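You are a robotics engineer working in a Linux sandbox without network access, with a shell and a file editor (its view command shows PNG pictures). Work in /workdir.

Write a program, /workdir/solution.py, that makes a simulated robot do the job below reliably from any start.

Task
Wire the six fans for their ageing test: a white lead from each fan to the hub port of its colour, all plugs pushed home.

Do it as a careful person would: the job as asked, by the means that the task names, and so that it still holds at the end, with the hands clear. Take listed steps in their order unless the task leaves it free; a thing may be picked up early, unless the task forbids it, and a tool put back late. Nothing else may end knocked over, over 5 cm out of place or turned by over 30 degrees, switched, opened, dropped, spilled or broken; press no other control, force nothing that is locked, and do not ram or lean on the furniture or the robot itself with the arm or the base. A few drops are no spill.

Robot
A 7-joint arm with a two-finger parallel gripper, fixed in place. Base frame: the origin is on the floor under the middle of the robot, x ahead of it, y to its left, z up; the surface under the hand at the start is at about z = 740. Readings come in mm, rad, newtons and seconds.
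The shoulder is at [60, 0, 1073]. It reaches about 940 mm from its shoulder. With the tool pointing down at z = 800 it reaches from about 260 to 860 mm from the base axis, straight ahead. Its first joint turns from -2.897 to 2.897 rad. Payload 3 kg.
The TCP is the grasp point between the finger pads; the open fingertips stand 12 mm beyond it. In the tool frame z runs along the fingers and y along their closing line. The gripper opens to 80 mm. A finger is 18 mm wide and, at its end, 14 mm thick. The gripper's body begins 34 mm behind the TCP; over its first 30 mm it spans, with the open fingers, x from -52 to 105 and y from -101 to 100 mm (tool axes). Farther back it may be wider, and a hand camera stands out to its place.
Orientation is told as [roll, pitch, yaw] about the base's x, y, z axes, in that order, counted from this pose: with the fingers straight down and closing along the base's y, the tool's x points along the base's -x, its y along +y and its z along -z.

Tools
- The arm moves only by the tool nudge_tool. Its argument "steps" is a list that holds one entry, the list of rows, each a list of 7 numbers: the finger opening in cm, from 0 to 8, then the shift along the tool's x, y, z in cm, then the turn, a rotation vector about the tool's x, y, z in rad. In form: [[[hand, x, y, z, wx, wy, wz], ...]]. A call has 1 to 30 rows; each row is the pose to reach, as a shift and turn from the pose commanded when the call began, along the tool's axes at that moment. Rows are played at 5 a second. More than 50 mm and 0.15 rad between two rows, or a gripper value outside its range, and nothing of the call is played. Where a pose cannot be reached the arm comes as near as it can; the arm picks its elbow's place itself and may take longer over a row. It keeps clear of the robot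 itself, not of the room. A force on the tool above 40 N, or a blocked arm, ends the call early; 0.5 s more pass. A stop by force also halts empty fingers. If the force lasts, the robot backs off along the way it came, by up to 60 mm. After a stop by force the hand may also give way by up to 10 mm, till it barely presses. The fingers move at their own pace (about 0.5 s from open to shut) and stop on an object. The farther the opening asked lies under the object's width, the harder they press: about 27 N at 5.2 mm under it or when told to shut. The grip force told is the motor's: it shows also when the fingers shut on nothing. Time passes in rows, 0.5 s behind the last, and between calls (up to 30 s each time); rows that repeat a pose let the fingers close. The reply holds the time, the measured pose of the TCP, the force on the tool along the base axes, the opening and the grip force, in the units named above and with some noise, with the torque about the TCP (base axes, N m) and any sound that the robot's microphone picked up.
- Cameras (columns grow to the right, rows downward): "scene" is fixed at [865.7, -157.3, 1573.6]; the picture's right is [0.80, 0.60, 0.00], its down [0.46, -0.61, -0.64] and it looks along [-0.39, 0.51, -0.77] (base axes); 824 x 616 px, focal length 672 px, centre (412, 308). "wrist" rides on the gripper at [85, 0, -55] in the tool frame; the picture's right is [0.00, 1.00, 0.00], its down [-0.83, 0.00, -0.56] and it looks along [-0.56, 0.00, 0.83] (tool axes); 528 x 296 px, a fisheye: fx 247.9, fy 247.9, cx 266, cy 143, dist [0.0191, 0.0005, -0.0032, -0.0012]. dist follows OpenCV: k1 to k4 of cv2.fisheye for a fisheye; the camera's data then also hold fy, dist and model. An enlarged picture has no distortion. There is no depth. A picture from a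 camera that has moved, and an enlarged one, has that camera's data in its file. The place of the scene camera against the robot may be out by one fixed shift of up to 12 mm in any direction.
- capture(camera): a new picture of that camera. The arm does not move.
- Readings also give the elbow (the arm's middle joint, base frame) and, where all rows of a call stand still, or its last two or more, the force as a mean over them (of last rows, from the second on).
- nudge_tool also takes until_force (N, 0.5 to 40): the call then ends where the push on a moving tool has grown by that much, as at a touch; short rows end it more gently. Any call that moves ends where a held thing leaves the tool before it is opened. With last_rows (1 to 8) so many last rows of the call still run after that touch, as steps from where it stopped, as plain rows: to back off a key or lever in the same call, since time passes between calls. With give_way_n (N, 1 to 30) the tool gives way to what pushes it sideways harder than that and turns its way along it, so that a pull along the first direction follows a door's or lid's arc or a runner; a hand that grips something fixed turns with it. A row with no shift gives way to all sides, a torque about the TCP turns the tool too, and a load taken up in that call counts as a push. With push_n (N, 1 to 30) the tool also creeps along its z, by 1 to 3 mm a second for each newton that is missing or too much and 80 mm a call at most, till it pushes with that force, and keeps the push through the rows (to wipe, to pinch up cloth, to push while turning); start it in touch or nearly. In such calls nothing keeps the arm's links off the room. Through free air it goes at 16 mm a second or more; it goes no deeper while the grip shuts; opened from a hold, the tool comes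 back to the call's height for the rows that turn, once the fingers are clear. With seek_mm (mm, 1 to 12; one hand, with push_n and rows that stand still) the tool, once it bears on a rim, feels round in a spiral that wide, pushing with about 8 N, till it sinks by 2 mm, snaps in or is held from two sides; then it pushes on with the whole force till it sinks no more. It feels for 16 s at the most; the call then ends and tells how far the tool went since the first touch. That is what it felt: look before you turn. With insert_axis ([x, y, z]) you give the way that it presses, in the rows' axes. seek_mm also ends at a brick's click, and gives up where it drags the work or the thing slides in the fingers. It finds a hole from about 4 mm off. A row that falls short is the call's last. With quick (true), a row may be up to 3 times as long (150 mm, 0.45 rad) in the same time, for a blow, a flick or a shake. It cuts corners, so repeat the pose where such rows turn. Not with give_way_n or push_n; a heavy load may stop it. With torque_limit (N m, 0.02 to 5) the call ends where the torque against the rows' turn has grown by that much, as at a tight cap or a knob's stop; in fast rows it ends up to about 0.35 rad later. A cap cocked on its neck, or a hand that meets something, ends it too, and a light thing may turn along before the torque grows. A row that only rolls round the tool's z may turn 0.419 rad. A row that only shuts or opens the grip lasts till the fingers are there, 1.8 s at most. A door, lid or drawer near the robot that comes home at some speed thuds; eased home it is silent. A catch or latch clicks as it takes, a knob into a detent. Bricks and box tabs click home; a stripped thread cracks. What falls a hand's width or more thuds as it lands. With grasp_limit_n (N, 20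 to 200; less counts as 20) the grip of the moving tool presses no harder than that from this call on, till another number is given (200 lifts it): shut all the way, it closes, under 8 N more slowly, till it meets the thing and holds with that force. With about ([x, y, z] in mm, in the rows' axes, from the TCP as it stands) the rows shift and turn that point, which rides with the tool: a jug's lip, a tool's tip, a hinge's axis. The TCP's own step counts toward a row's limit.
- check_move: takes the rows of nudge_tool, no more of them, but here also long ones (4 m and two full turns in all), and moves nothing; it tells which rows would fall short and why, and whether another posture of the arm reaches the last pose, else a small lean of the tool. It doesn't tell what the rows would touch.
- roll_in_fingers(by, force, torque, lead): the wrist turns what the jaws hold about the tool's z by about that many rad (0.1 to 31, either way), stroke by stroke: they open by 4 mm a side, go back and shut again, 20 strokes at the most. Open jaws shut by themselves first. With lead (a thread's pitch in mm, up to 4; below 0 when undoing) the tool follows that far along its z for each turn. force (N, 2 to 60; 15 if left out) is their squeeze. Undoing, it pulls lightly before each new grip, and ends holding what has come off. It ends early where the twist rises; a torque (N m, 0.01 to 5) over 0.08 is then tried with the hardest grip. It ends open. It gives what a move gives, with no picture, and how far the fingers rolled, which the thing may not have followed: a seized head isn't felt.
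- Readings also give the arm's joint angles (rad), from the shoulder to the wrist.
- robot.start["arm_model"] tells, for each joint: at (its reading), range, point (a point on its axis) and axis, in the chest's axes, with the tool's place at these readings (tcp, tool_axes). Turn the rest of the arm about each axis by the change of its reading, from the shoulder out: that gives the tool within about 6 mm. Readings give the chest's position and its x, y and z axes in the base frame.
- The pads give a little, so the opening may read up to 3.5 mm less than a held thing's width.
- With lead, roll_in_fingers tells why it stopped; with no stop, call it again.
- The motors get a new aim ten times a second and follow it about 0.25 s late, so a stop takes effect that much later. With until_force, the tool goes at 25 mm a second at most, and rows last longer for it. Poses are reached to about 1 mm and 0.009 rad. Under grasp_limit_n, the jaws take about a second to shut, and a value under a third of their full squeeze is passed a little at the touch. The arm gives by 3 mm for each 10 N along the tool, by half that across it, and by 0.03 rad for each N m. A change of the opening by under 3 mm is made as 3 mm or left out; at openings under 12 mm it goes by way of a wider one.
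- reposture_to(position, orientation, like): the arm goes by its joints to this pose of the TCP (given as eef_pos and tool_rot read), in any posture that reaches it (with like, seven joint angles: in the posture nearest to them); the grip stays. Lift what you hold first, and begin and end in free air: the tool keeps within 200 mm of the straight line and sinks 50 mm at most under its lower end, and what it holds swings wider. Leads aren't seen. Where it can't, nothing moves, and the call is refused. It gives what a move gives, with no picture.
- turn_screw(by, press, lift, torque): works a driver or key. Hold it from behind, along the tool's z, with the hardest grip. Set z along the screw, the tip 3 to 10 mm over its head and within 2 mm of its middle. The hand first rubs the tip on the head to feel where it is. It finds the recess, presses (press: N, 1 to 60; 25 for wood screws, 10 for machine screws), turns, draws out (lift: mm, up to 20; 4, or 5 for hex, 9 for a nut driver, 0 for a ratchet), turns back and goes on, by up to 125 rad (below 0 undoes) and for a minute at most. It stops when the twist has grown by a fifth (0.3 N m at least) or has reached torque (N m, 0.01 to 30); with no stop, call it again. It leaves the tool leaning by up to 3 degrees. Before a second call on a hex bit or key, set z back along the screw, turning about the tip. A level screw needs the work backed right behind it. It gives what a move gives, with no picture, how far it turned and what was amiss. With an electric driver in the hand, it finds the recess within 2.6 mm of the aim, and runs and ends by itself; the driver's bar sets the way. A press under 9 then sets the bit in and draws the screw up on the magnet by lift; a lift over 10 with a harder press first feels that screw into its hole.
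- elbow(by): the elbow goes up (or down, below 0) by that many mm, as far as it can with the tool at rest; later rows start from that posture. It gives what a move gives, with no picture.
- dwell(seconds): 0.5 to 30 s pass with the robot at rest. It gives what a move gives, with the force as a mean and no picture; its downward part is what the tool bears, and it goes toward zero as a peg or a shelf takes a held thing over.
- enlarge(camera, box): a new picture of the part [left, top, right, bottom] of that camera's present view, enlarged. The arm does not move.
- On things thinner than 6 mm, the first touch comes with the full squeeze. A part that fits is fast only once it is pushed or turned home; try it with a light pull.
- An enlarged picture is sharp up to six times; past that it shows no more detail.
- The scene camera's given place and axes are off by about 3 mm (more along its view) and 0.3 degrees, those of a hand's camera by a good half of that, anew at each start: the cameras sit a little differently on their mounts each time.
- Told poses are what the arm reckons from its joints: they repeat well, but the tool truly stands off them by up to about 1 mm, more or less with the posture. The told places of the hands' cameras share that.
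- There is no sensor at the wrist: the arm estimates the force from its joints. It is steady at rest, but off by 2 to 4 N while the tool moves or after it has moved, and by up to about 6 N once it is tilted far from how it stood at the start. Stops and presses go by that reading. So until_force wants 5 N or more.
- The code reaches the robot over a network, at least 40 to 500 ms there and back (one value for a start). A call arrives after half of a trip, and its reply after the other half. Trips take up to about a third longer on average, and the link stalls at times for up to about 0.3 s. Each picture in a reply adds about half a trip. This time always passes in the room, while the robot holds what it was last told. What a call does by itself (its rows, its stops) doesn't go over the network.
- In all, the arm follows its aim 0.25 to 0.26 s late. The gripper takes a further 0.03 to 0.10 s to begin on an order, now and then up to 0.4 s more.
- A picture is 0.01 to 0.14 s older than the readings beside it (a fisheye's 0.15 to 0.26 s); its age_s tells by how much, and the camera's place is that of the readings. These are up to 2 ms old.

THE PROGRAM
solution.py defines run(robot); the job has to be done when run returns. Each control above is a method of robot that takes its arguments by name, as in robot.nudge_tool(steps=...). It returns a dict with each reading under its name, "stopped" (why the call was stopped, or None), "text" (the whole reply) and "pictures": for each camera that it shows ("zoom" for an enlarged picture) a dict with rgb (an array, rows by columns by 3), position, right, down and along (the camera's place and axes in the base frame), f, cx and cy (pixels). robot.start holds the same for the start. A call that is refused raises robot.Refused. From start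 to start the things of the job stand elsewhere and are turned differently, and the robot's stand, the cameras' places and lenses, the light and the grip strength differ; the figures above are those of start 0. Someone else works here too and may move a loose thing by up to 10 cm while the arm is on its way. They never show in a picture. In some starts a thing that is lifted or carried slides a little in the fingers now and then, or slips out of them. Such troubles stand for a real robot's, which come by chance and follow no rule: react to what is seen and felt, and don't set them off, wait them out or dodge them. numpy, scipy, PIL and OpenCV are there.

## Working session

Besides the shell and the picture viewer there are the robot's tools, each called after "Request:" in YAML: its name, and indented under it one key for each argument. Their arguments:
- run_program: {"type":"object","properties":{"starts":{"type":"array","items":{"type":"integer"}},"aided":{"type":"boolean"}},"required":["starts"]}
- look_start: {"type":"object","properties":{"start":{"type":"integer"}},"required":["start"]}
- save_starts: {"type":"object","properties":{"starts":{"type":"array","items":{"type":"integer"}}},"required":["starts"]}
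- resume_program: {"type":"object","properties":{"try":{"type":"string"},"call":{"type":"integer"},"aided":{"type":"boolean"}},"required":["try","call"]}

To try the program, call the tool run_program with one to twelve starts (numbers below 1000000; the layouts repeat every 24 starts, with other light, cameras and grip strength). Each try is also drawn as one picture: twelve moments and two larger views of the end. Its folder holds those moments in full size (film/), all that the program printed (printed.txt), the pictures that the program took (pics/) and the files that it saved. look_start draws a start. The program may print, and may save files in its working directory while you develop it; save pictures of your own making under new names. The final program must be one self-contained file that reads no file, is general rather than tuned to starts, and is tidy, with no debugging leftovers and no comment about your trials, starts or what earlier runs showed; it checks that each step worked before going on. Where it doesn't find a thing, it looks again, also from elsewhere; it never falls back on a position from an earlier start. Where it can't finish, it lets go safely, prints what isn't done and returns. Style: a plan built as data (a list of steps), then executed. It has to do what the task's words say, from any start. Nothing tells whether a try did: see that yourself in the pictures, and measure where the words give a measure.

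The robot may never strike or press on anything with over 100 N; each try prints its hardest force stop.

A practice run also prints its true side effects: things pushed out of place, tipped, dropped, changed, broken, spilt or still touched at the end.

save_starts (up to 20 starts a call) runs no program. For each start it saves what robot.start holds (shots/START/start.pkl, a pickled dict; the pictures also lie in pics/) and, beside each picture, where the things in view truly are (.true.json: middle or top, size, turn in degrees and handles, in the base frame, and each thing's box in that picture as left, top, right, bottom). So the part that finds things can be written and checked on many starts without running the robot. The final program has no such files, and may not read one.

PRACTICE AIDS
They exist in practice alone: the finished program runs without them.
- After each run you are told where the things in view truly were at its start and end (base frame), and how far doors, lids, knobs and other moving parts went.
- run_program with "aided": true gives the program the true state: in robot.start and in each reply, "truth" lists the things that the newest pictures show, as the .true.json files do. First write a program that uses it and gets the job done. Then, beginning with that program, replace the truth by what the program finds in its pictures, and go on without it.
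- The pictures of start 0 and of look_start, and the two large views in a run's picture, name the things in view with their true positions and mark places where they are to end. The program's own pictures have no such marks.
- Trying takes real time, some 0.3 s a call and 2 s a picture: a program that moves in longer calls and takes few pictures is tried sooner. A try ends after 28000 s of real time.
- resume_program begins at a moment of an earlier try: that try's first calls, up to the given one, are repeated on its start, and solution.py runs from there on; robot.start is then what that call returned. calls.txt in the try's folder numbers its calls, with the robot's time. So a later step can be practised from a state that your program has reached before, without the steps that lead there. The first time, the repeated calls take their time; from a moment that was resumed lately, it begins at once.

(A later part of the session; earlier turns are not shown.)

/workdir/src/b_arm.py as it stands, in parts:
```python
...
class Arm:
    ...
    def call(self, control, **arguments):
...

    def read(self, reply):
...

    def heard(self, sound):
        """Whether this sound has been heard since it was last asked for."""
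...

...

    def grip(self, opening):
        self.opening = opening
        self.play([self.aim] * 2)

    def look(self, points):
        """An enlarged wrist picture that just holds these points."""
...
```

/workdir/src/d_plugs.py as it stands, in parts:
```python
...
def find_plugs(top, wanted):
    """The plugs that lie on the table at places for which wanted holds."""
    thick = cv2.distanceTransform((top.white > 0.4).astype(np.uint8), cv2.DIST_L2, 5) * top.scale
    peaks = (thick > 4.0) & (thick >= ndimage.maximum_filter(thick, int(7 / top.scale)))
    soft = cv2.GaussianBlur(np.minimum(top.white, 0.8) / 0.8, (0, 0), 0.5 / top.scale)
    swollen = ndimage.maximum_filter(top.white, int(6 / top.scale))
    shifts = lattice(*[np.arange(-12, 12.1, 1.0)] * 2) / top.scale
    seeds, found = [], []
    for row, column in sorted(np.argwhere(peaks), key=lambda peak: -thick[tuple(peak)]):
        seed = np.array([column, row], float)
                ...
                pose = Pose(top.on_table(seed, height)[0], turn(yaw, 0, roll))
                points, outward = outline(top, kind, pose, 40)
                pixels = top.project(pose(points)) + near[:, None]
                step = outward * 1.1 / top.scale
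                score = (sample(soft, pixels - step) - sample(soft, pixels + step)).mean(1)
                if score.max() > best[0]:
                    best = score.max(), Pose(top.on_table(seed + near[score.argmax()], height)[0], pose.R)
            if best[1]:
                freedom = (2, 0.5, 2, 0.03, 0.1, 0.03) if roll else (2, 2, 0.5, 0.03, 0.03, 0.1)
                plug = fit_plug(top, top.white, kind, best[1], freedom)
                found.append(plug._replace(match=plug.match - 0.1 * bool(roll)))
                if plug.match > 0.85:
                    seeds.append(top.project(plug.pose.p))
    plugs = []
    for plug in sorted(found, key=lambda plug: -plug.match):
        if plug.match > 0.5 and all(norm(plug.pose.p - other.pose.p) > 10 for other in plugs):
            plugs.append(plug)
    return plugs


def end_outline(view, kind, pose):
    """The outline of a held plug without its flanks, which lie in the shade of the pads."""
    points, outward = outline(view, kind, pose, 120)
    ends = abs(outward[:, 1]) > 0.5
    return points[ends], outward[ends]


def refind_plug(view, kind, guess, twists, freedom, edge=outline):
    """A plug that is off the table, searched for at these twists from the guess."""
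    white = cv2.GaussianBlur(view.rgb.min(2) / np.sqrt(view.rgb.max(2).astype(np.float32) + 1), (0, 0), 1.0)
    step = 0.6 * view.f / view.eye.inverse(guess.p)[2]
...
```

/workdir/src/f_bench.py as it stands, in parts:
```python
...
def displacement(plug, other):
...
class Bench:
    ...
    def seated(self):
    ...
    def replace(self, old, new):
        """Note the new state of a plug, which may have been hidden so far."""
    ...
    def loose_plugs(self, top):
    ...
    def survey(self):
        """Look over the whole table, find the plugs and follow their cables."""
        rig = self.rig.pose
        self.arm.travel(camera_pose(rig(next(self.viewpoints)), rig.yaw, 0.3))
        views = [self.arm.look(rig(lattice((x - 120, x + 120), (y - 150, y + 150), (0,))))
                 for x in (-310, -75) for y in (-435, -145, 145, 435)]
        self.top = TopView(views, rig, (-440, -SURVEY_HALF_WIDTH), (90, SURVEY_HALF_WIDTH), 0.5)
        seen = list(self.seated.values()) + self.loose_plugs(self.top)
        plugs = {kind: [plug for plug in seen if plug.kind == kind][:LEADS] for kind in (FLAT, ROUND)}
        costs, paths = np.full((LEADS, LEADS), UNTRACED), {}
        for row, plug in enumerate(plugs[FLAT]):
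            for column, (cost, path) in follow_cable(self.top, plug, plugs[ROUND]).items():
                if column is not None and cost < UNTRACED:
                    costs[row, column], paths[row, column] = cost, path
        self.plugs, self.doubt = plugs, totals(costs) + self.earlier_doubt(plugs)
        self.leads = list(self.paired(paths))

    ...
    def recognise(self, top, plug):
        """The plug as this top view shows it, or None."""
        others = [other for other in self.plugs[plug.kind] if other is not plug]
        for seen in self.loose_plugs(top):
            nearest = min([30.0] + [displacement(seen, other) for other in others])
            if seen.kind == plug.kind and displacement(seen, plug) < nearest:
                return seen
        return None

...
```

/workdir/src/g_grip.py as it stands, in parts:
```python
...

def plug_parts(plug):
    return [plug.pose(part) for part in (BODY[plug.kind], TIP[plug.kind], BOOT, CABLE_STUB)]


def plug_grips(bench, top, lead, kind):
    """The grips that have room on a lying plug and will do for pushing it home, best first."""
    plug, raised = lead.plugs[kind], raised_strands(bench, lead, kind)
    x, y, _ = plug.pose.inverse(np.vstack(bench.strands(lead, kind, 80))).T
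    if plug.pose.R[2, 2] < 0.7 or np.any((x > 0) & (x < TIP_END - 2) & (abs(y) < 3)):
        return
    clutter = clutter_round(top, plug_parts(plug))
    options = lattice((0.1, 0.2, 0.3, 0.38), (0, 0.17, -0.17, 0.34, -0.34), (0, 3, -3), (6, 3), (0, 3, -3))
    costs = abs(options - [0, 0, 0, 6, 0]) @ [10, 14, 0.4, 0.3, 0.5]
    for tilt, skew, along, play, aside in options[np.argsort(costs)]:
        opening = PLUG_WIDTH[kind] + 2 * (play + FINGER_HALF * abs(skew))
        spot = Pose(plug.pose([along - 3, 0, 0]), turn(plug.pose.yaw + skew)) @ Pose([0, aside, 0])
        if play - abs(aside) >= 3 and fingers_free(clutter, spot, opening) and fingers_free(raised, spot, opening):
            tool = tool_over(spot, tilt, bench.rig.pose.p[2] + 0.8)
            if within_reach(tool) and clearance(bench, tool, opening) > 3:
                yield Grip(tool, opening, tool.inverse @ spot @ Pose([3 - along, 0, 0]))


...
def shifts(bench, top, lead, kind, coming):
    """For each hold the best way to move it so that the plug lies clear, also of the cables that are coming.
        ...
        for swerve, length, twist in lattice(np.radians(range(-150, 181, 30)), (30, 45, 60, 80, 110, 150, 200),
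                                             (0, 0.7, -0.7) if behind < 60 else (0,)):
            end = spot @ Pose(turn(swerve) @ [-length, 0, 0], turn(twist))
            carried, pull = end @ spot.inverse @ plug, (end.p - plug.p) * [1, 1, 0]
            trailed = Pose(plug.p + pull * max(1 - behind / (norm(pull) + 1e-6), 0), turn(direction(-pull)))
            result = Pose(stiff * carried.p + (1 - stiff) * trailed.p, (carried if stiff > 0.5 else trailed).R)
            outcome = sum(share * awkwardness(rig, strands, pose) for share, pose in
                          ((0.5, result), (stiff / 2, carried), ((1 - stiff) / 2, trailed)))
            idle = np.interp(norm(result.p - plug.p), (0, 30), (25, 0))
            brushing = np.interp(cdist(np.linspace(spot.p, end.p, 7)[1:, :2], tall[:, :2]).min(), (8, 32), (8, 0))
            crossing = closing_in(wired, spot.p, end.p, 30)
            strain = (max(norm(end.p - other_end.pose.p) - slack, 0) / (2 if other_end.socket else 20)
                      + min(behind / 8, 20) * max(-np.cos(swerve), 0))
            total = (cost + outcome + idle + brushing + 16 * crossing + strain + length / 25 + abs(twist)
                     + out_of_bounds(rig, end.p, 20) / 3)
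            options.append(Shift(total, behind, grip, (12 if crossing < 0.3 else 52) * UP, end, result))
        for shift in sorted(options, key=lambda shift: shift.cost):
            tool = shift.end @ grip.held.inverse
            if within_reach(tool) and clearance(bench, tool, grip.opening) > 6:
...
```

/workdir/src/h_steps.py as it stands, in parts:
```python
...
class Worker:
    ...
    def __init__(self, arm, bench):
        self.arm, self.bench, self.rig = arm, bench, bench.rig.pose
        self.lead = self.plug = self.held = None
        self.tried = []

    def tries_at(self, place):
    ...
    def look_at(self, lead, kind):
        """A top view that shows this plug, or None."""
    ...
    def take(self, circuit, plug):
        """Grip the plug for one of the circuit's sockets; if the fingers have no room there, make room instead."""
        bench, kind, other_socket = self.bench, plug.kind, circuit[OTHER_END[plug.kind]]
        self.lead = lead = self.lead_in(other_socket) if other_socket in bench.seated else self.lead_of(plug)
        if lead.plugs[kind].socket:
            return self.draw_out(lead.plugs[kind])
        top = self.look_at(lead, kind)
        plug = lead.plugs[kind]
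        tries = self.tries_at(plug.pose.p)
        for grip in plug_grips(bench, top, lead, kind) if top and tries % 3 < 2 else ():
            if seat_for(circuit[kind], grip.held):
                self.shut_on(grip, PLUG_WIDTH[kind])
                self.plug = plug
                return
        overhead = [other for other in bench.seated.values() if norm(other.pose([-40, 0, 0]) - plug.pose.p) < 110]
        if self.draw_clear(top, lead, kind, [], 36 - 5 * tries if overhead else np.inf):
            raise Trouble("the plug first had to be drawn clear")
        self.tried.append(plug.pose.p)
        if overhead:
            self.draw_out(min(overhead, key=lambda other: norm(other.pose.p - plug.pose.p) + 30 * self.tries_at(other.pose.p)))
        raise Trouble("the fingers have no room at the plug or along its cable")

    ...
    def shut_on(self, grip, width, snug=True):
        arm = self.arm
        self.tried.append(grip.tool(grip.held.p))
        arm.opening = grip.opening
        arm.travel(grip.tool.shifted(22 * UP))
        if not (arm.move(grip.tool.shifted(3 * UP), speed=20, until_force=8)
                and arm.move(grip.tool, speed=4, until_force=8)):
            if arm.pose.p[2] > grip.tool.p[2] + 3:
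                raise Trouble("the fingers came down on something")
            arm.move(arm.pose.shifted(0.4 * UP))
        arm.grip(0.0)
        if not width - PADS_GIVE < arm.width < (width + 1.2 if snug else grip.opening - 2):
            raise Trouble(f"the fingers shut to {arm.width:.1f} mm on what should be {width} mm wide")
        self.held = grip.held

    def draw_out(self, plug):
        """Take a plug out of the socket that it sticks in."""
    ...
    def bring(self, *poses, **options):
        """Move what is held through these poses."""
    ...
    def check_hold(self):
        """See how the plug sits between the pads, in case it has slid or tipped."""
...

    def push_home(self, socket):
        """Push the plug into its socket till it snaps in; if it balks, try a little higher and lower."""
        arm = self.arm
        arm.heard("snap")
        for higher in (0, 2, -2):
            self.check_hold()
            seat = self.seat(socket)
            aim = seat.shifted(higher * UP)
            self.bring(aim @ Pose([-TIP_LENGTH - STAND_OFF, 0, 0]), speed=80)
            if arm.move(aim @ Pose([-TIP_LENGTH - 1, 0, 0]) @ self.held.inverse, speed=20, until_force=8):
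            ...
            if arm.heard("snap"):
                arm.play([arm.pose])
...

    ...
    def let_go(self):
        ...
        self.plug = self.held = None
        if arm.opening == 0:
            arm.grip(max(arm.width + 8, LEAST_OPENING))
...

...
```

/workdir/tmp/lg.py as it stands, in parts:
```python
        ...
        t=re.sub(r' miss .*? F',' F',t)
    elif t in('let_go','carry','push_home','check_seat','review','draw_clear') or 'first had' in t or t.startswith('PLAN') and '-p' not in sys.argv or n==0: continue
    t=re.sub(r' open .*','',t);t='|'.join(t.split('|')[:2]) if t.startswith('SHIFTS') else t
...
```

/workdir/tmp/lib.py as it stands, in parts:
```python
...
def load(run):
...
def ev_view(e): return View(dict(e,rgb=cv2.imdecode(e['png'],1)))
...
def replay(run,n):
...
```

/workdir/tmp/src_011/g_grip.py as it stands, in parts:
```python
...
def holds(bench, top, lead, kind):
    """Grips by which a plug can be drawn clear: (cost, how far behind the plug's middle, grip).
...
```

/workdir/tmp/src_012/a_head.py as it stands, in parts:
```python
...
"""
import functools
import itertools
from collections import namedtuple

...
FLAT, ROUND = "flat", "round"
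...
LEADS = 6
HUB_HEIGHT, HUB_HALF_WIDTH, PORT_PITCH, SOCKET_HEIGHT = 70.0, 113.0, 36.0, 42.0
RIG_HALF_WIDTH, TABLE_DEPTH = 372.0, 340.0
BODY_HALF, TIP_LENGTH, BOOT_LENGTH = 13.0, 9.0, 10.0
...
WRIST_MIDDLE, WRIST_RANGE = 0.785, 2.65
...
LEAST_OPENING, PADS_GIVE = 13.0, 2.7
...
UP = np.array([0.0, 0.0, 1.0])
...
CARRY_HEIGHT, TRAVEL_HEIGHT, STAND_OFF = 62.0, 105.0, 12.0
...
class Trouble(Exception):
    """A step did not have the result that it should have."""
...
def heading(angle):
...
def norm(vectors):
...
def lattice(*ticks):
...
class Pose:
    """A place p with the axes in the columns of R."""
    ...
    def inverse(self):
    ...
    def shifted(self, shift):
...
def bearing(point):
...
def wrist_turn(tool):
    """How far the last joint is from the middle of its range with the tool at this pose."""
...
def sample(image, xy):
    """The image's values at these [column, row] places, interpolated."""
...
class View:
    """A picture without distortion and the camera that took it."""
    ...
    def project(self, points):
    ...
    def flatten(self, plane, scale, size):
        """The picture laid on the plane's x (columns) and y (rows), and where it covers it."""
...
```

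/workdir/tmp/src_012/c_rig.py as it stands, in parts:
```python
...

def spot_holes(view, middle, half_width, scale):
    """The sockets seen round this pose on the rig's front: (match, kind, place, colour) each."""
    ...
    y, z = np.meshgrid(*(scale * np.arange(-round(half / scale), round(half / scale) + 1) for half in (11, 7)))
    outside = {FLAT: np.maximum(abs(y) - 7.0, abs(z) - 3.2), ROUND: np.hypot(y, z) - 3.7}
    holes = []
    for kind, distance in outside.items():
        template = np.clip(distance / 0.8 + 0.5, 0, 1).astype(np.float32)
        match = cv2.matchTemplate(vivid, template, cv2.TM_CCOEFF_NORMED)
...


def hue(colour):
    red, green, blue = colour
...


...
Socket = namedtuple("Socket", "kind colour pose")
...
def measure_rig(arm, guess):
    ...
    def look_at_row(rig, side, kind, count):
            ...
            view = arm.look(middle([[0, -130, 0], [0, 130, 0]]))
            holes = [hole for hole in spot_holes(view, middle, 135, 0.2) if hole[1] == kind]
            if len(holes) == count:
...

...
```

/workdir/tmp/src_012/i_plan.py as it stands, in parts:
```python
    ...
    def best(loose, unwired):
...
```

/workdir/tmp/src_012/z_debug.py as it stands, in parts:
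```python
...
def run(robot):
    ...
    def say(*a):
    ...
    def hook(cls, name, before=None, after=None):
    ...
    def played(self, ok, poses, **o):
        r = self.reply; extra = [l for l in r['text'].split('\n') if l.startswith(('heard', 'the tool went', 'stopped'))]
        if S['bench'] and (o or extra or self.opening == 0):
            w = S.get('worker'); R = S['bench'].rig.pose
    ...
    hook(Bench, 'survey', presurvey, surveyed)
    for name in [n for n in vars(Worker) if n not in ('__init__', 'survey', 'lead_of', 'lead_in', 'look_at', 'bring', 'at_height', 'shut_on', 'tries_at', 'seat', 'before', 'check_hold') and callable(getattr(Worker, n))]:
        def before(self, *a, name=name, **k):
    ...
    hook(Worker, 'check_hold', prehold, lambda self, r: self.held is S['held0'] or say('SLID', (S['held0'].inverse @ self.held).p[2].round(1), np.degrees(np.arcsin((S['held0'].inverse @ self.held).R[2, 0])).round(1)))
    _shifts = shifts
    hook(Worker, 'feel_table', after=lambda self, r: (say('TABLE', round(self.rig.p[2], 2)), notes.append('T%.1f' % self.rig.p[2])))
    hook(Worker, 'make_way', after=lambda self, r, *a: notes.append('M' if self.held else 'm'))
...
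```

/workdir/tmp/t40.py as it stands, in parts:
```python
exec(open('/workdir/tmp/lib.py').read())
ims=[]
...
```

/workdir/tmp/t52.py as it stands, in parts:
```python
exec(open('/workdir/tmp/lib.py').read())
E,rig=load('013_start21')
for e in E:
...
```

View /workdir/tmp/a.png

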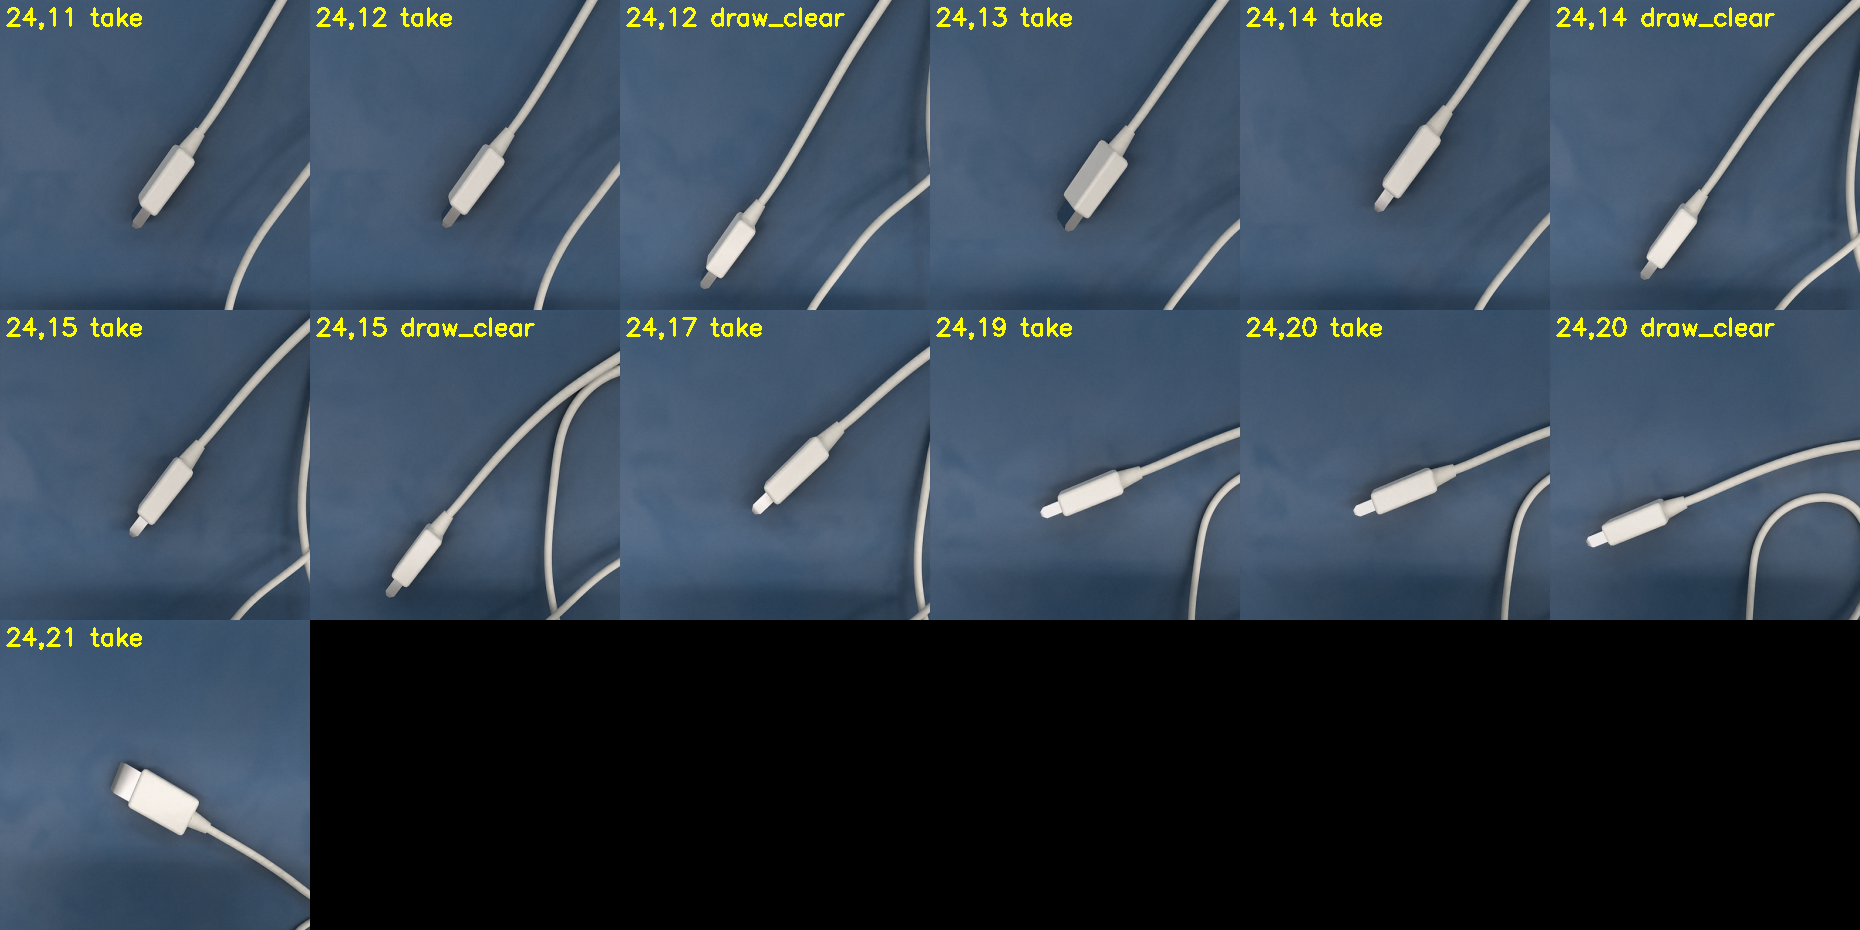

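```bash
cd /workdir && cp -r src tmp/src_013 && python3 - <<'E'
def sub(f,a,b):
    s=open('src/'+f).read();assert s.count(a)==1,(f,a,s.count(a));open('src/'+f,'w').write(s.replace(a,b))
sub('d_plugs.py','''    """The plugs that lie on the table at places for which wanted holds."""''','''    """The plugs that lie on the table at places for which wanted holds: for each, {kind: best fit as that kind}."""''')
sub('d_plugs.py','(2, 0.5, 2, 0.03, 0.1, 0.03) if roll','(2, 0.5, 2, 0.2, 0.1, 0.03) if roll')
sub('d_plugs.py','''    plugs = []
    for plug in sorted(found, key=lambda plug: -plug.match):
        if plug.match > 0.5 and all(norm(plug.pose.p - other.pose.p) > 10 for other in plugs):
            plugs.append(plug)
    return plugs
''','''    plugs = []
    for fit in sorted(found, key=lambda fit: -fit.match):
        same = [fits for best, fits in plugs if norm(fit.pose.p - best.pose.p) < 10]
        if same:
            same[0].setdefault(fit.kind, fit)
        elif fit.match > 0.5:
            plugs.append((fit, {fit.kind: fit}))
    return [fits for _, fits in plugs]


def sort_out(plugs, kinds):
    """The best fits that make up no more than these kinds; a flat plug on its edge looks much like a round one."""
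    gains = np.zeros((len(plugs), len(kinds)))
    for (row, fits), (column, kind) in itertools.product(enumerate(plugs), enumerate(kinds)):
        gains[row, column] = max(fits[kind].match - 0.5, 0) if kind in fits else 0
    return [plugs[row][kinds[column]] for row, column in zip(*linear_sum_assignment(-gains)) if gains[row, column]]
''')
sub('f_bench.py','''        seen = list(self.seated.values()) + self.loose_plugs(self.top)
        plugs = {kind: [plug for plug in seen if plug.kind == kind][:LEADS] for kind in (FLAT, ROUND)}
''','''        missing = [kind for circuit in self.rig.circuits for kind in circuit if circuit[kind] not in self.seated]
        seen = list(self.seated.values()) + sort_out(self.loose_plugs(self.top), missing)
        plugs = {kind: [plug for plug in seen if plug.kind == kind] for kind in (FLAT, ROUND)}
''')
sub('f_bench.py','''        others = [other for other in self.plugs[plug.kind] if other is not plug]
        for seen in self.loose_plugs(top):
            nearest = min([30.0] + [displacement(seen, other) for other in others])
            if seen.kind == plug.kind and displacement(seen, plug) < nearest:
                return seen
''','''        others = [other for plugs in self.plugs.values() for other in plugs if other is not plug]
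        for seen in (fits[plug.kind] for fits in self.loose_plugs(top) if plug.kind in fits):
            nearest = min([30.0] + [displacement(seen, other) for other in others])
            if seen.match > 0.5 and displacement(seen, plug) < nearest:
                return seen
''')
sub('c_rig.py','''def hue(colour):''','''def hole_offset(view, socket):
    """How far from its known place the socket's hole is seen between the fingers, in its axes; 0 if it is not."""
    circle = np.pad(heading(np.arange(24) * np.pi / 12), ((0, 0), (1, 0)))
    if socket.kind == ROUND:
        rim, outward = 3.7 * circle, circle
    else:
        square = circle / abs(circle).max(1, keepdims=True)
        rim, outward = square * [0, 7.0, 3.2], np.trunc(square)
    offsets = lattice((0,), *[np.arange(-5, 5.1, 0.2)] * 2)
    chroma = np.ptp(cv2.GaussianBlur(view.rgb.astype(np.float32), (0, 0), 2.0), axis=2)
    outside, inside = (sample(chroma, view.project(socket.pose(offsets[:, None] + rim + side * outward)))
                       for side in (0.4, -0.4))
    score = ((outside - inside) / (np.maximum(outside, inside) + 10)).mean(1)
    return offsets[score.argmax()] * (score.max() > 0.2)


def hue(colour):''')
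E
cat > tmp/t53.py <<'E'
exec(open('/workdir/tmp/lib.py').read())
E,rig=load('013_start21');so=Socket(FLAT,'g',rig@Pose([0,-17.9,42]))
for r in('014','015'):
  for d,(dd,p,R,w) in pickle.load(open(f'runs/{r}_start21/near.pkl','rb')).items():
    v=View.__new__(View);v.__dict__.update(dd);v.eye=Pose(dd['eye'][0]+R@[1.5,-1.3,-3.5]*(r=='014'),dd['eye'][1]);print(d,hole_offset(v,so).round(1),end='; ')
print()
from multiprocessing import Pool
def one(n):
    b=replay('013_start24',n);rig=b.rig.pose
    s=[{k:round(float(p.match),2) for k,p in f.items()} for f in b.loose_plugs(b.top)]
    return n,[len(v) for v in b.plugs.values()],[(rig.inverse(p.pose.p)[:2].round().tolist(),round(float(p.pose.R[2,2]),2)) for p in b.plugs[FLAT] if not p.socket],str(s).replace("'",'').replace('lat:','').replace('ound:','')
for r in Pool(2).map(one,[11,14,15,16,17,18,19,20]): print(*r)
E
python3 tmp/t53.py
```

```text
-12 [ 0.   2.  -1.6]; -5 [ 0.   1.8 -1. ]; -25 [ 0.   2.2 -1.6]; -50 [ 0.   2.  -1.2]; 0 [ 0.   1.8 -1. ]; 1 [ 0.   1.2 -1.4]; 2 [ 0.   1.8 -1.4]; 3 [ 0.   2.4 -1.2]; 
11 [6, 6] [([-43.0, 366.0], 1.0), ([-206.0, -52.0], 1.0), ([-96.0, 65.0], 0.09)] [{f 1.0, r 0.52}, {r 1.0, f 0.83}, {r 0.99, f 0.88}, {f 0.99, r 0.46}, {f 0.9, r 0.64}]
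14 [6, 6] [([-43.0, 366.0], 1.0), ([-206.0, -52.0], 1.0), ([-125.0, 69.0], -0.01)] [{r 1.0, f 0.82}, {r 0.99, f 0.88}, {f 0.99, r 0.48}, {f 0.99, r 0.47}, {r 0.95, f 0.9}]
15 [6, 6] [([-206.0, -52.0], 1.0), ([-43.0, 365.0], 1.0), ([-150.0, 85.0], -0.04)] [{r 0.98, f 0.86}, {f 0.98, r 0.54}, {f 0.98, r 0.78}, {r 0.88, f 0.37}, {f 0.86, r 0.59}]
16 [6, 6] [([-43.0, 366.0], 1.0), ([-206.0, -52.0], 1.0), ([-182.0, 88.0], -0.02)] [{f 1.0, r 0.59}, {r 1.0, f 0.86}, {f 1.0, r 0.55}, {r 0.99, f 0.88}, {r 0.91, f 0.84}]
17 [6, 6] [([-43.0, 365.0], 1.0), ([-206.0, -52.0], 1.0), ([-181.0, 88.0], -0.01)] [{f 1.0, r 0.43}, {r 1.0, f 0.82}, {r 0.99, f 0.88}, {f 0.98, r 0.46}, {r 0.98, f 0.9}]
18 [6, 6] [([-206.0, -52.0], 1.0), ([-43.0, 366.0], 1.0), ([-208.0, 92.0], -0.02)] [{f 1.0, r 0.44}, {r 0.98, f 0.85}, {f 0.98, r 0.76}, {r 0.87, f 0.84}, {r 0.81, f 0.5}]
19 [6, 6] [([-43.0, 366.0], 1.0), ([-206.0, -52.0], 1.0), ([-209.0, 94.0], -0.08)] [{f 1.0, r 0.6}, {f 1.0, r 0.55}, {r 1.0, f 0.81}, {r 0.99, f 0.88}, {f 0.79, r 0.75}]
20 [6, 6] [([-43.0, 366.0], 1.0), ([-206.0, -52.0], 1.0), ([-208.0, 91.0], -0.01)] [{f 1.0, r 0.56}, {r 1.0, f 0.79}, {f 1.0, r 0.48}, {r 0.99, f 0.88}, {f 0.9, r 0.71}]
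```

```bash
cd /workdir && python3 - <<'E'
import re
def sub(f,a,b):
    s=open('src/'+f).read();assert s.count(a)==1,(f,a,s.count(a));open('src/'+f,'w').write(s.replace(a,b))
s=open('src/c_rig.py').read()
a=s.index('def spot_holes');b=s.index('def hue(')
s=s[:a]+'''def match_holes(view, middle, kind, search, border):
    """How well a socket of this kind, with this border, matches the picture up to search (y, z) off the middle.

    Gives the matches, their places, and a function that gives the border's pixels for a row and column.
    """
    scale, half = 0.2, np.array(HOLE_HALF[kind])
    (y, z), shifts = (np.meshgrid(*(scale * np.arange(-count, count + 1) for count in np.round(extent / scale)))
                      for extent in (half + border, np.array(search)))
    outside = np.hypot(y, z) - half[0] if kind == ROUND else np.maximum(abs(y) - half[0], abs(z) - half[1])
    places = middle(np.dstack([0 * shifts[0], *shifts]))
    plane = Pose(places[0, 0], middle.R) @ Pose([0, y.min(), z.min()], np.roll(np.eye(3), 1, 0))
    rgb, _ = view.flatten(plane, scale, (len(places[0]) + len(y[0]) - 1, len(places) + len(y) - 1))
    vivid = 2.0 * rgb.max(2).astype(np.float32) - rgb.min(2)
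    match = cv2.matchTemplate(vivid, np.clip(outside / 0.8 + 0.5, 0, 1).astype(np.float32), cv2.TM_CCOEFF_NORMED)
    return match, places, lambda row, column: rgb[row:row + len(y), column:column + len(y[0])][outside > 1]


def spot_holes(view, middle, half_width):
    """The sockets seen round this pose on the rig's front: (match, kind, place, colour) each."""
    holes = []
    for kind, border in ((FLAT, (4, 3.8)), (ROUND, (7.3, 3.3))):
        match, places, surround = match_holes(view, middle, kind, (half_width, 11), border)
        for peak in map(tuple, np.argwhere((match == ndimage.maximum_filter(match, 75)) & (match > 0.65))):
            colour = np.median(surround(*peak), 0)
            even = np.percentile(norm(surround(*peak) - colour), 85) < 0.25 * norm(colour)
            if even and np.ptp(colour) > 0.12 * colour.max() + 5:
                holes.append((match[peak], kind, places[peak], colour))
    return [hole for hole in holes
            if not any(other[0] > hole[0] and norm(other[2] - hole[2]) < 20 for other in holes)]


def hole_offset(view, socket):
    """How far from its known place, in its own axes, the socket is seen between the fingers; 0 if it is not seen."""
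    match, places, _ = match_holes(view, socket.pose, socket.kind, (4.6, 4.6), 1.3)
    return socket.pose.inverse(places.reshape(-1, 3)[match.argmax()]) * (match.max() > 0.6)


'''+s[b:]
open('src/c_rig.py','w').write(s)
sub('c_rig.py','spot_holes(view, middle, 135, 0.2)','spot_holes(view, middle, 124)')
sub('a_head.py','RIG_HALF_WIDTH, TABLE_DEPTH','HOLE_HALF = {FLAT: (7.0, 3.2), ROUND: (3.7, 3.7)}\nRIG_HALF_WIDTH, TABLE_DEPTH')
sub('b_arm.py','''    def grip(self, opening):''','''    def unwind(self):
        """Bring the elbow back up if the shoulder has wound round, as poses are less true then; needs free air."""
        joints = self.reply["joint angles"]
        if abs(joints[2]) > 1.0:
            like = [bearing(self.pose.p), 0, 0, joints[3], 0, joints[5], -wrist_turn(self.pose) - WRIST_MIDDLE]
            with contextlib.suppress(Trouble):
                self.read(self.call("reposture_to", position=list(self.reply["eef_pos"]),
                                    orientation=list(self.reply["tool_rot"]), like=[float(angle) for angle in like]))
                self.aim, self.settled = self.pose, False

    def grip(self, opening):''')
sub('a_head.py','import functools','import contextlib\nimport functools')
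sub('a_head.py','import namedtuple','import Counter, namedtuple')
sub('f_bench.py','''        views = [self.arm.look(rig(lattice((x - 120''','''        self.arm.unwind()
        views = [self.arm.look(rig(lattice((x - 120''')
sub('h_steps.py','''        self.tried = []
''','''        self.tried, self.attempts = [], Counter()
''')
sub('h_steps.py','''        top = self.look_at(lead, kind)
        plug = lead.plugs[kind]
''','''        top = self.look_at(lead, kind)
        plug = lead.plugs[kind]
        if on_edge(plug) and other_socket in bench.seated:
            self.attempts[other_socket] += 1
            if self.attempts[other_socket] % 3 == 0:
                self.draw_out(bench.seated[other_socket])
                raise Trouble("the lead is twisted, so that its flat plug stands on its edge")
''')
sub('h_steps.py','self.attempts = [], Counter()','self.twisted = [], Counter()')
s=open('src/h_steps.py').read().replace('self.attempts','self.twisted');open('src/h_steps.py','w').write(s)
sub('g_grip.py','plug.pose.R[2, 2] < 0.7 or','on_edge(plug) or')
sub('g_grip.py','def plug_parts(plug):','''def on_edge(plug):
    return plug.kind == FLAT and plug.pose.R[2, 2] < 0.7


def plug_parts(plug):''')
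sub('g_grip.py','''(0, 30), (25, 0))
''','''(0, 30), (25, 0))
            idle += on_edge(lead.plugs[kind]) * max(slack - norm(end.p - other_end.pose.p), 0) / 10
''')
sub('h_steps.py','''        arm.grip(0.0)
''','''        arm.grip(0.0 if width > 6 else width - 2.5)
''')
sub('h_steps.py','if arm.opening == 0:','if arm.opening < LEAST_OPENING:')
sub('h_steps.py','''    def push_home(self, socket):
        """Push the plug into its socket till it snaps in; if it balks, try a little higher and lower."""
        arm = self.arm
        arm.heard("snap")
        for higher in (0, 2, -2):
            self.check_hold()
            seat = self.seat(socket)
            aim = seat.shifted(higher * UP)
''','''    def line_up(self, socket):
        """The plug's seat, moved sideways onto the hole as it is seen over the plug from close by."""
        seat = self.seat(socket)
        self.bring(seat @ Pose([-TIP_LENGTH - STAND_OFF - 2, 0, -7]), speed=80)
        view = self.arm.look(socket.pose(lattice((0,), (-16, 16), (-12, 12))))
        return seat.shifted(hole_offset(view, socket)[1] * socket.pose.R[:, 1])

    def push_home(self, socket):
        """Push the plug into its socket till it snaps in; if it balks, try a little to each side."""
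        arm = self.arm
        arm.heard("snap")
        for aside, higher in ((0, 0), (0, 2), (0, -2), (1.8, 0), (-1.8, 0)):
            self.check_hold()
            seat = self.line_up(socket)
            aim = seat.shifted(socket.pose.R @ [0, aside, higher])
''')
sub('z_debug.py',"self.opening == 0","self.opening < 5")
sub('z_debug.py',"    _shifts = shifts\n","""    _shifts = shifts; _ho = hole_offset
    def ho(view, so):
        r = _ho(view, so); m = match_holes(view, so.pose, so.kind, (4.6, 4.6), 1.3)[0].max(); say('HOLE', so.kind, so.colour, r[1:], round(float(m), 2), 'J', S['arm'].reply['joint angles']); return r
    globals()['hole_offset'] = ho
    def preun(self): S['j'] = self.reply['joint angles']
    hook(Arm, 'unwind', preun, lambda self, r: say('J', S['j']) if S['j'] == self.reply['joint angles'] else (say('UNWOUND', S['j'], self.reply['joint angles']), notes.append('U')))
""")
E
sed -i 's/^for r in Pool.*//' tmp/t53.py; cat >> tmp/t53.py <<'E'
for run in('013_start21','013_start27'):
  E,rig=load(run)
  for e,side in zip([e for e in E if e.get('ctx')=='rig'][-3:],(0,-250,250)): print([(h[1][0],round(float(h[0]),2),*rig.inverse(h[2])[1:].round(1).tolist()) for h in spot_holes(ev_view(e),rig@Pose([0,side,42]),124)])
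E
python3 tmp/t53.py; sed -i "s/or 'first had' in t/or t.startswith(('J ','HOLE','line_up')) or 'first had' in t/" tmp/lg.py; cat src/[a-z]_*.py > solution.py; python3 -c "import solution"
```

```text
-12 [ 0.   1.8 -1.6]; -5 [ 0.   1.4 -1. ]; -25 [ 0.   2.2 -1.6]; -50 [ 0.   2.4 -1.4]; 0 [ 0.   2.2 -1.2]; 1 [ 0.   1.2 -1.4]; 2 [ 0.   2.2 -1.4]; 3 [ 0.   2.8 -1.4]; 
[('f', 0.98, -90.2, 42.8), ('f', 0.98, -54.0, 42.8), ('f', 0.98, -18.0, 42.8), ('f', 0.97, 18.2, 42.8), ('f', 0.97, 54.0, 42.8), ('f', 0.97, 89.8, 42.8)]
[('r', 0.97, -169.2, 42.2), ('r', 0.97, -330.2, 42.4), ('r', 0.98, -249.6, 42.4)]
[('r', 0.98, 170.4, 44.0), ('r', 0.97, 249.8, 44.0), ('r', 0.97, 329.0, 44.2)]
[('f', 0.98, -90.0, 42.8), ('f', 0.98, -54.0, 42.8), ('f', 0.98, -18.0, 42.8), ('f', 0.97, 18.0, 42.8), ('f', 0.98, 54.0, 42.8), ('f', 0.98, 90.0, 42.8)]
[('r', 0.98, -330.2, 42.0), ('r', 0.98, -249.6, 42.0), ('r', 0.97, -169.4, 42.0)]
[('r', 0.97, 329.0, 43.4), ('r', 0.98, 170.2, 43.6), ('r', 0.97, 249.8, 43.6)]
```

```bash
cd /workdir && cp tmp/src_013/c_rig.py src/c_rig.py && python3 - <<'E'
def sub(f,a,b):
    s=open('src/'+f).read();assert s.count(a)==1,(f,a,s.count(a));open('src/'+f,'w').write(s.replace(a,b))
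sub('a_head.py','HOLE_HALF = {FLAT: (7.0, 3.2), ROUND: (3.7, 3.7)}\n','')
sub('c_rig.py','def spot_holes(','''def outside_hole(kind, y, z):
    """How far these places on a socket's face are outside its metal rim."""
    return np.maximum(abs(y) - 7.0, abs(z) - 3.2) if kind == FLAT else np.hypot(y, z) - 3.7


def spot_holes(''')
sub('c_rig.py','''    outside = {FLAT: np.maximum(abs(y) - 7.0, abs(z) - 3.2), ROUND: np.hypot(y, z) - 3.7}
    holes = []
    for kind, distance in outside.items():
''','''    holes = []
    for kind in (FLAT, ROUND):
        distance = outside_hole(kind, y, z)
''')
sub('c_rig.py','def hue(colour):','''def hole_offset(view, socket):
    """How far from its known place, in its own axes, the socket is seen between the fingers; 0 if it is not seen."""
    rgb = cv2.GaussianBlur(view.rgb.astype(np.float32), (0, 0), 1.5)
    above = view.project(socket.pose(lattice((0,), range(-3, 4), (7, 8, 9))))
    colour = np.array([np.median(sample(channel, above)) for channel in cv2.split(rgb)])
    foreign = np.clip(norm(rgb - colour) / (0.2 * norm(colour)) - 0.5, 0, 1)
    places = lattice((0,), *[np.arange(-8, 8.1, 0.4)] * 2)
    offsets = lattice((0,), *[np.arange(-4.6, 4.7, 0.2)] * 2)
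    distance = outside_hole(socket.kind, *places.T[1:])
    rim, face = (sample(foreign, view.project(socket.pose(offsets[:, None] + places[abs(distance - side) < 0.4])))
                 for side in (-0.4, 0.7))
    score = rim.mean(1) - face.mean(1)
    hole_offset.dbg = score.max(), foreign
    return offsets[score.argmax()] * (score.max() > 0.35)


def hue(colour):''')
sub('z_debug.py','match_holes(view, so.pose, so.kind, (4.6, 4.6), 1.3)[0].max()','ho.dbg[0]')
sub('z_debug.py',"'seat', 'before', 'check_hold')","'seat', 'before', 'check_hold')")
sub('h_steps.py','''        seat = self.seat(socket)
        self.bring(seat @ Pose([-TIP_LENGTH - STAND_OFF - 2, 0, -7]), speed=80)
        view = self.arm.look(socket.pose(lattice((0,), (-16, 16), (-12, 12))))
        return seat.shifted(hole_offset(view, socket)[1] * socket.pose.R[:, 1])
''','''        seat = known = self.seat(socket)
        for _ in range(2):
            self.bring(seat @ Pose([-TIP_LENGTH - STAND_OFF - 2, 0, -7]), speed=80)
            view = self.arm.look(socket.pose(lattice((0,), (-16, 16), (-12, 12))))
            seat = known.shifted(hole_offset(view, socket)[1] * socket.pose.R[:, 1])
            if norm(seat.p - known.p) < 1.3:
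                break
        return seat
''')
E
head -6 tmp/t53.py > tmp/t54.py; sed -i 's/\.round(1),end/.round(1),round(hole_offset.dbg[0],2),end/' tmp/t54.py; python3 tmp/t54.py; cat src/[a-z]_*.py > solution.py; python3 -c "import solution"
```

```text
-12 [ 0.   2.4 -1.6] 0.78; -5 [ 0.  0. -0.] 0.31; -25 [ 0.   2.2 -1.6] 0.84; -50 [ 0.   2.6 -1.4] 0.94; 0 [ 0.   2.2 -1.2] 0.95; 1 [ 0.   1.2 -1.4] 0.93; 2 [ 0.   2.2 -1.6] 0.91; 3 [ 0.   2.8 -1.4] 0.93; 
```

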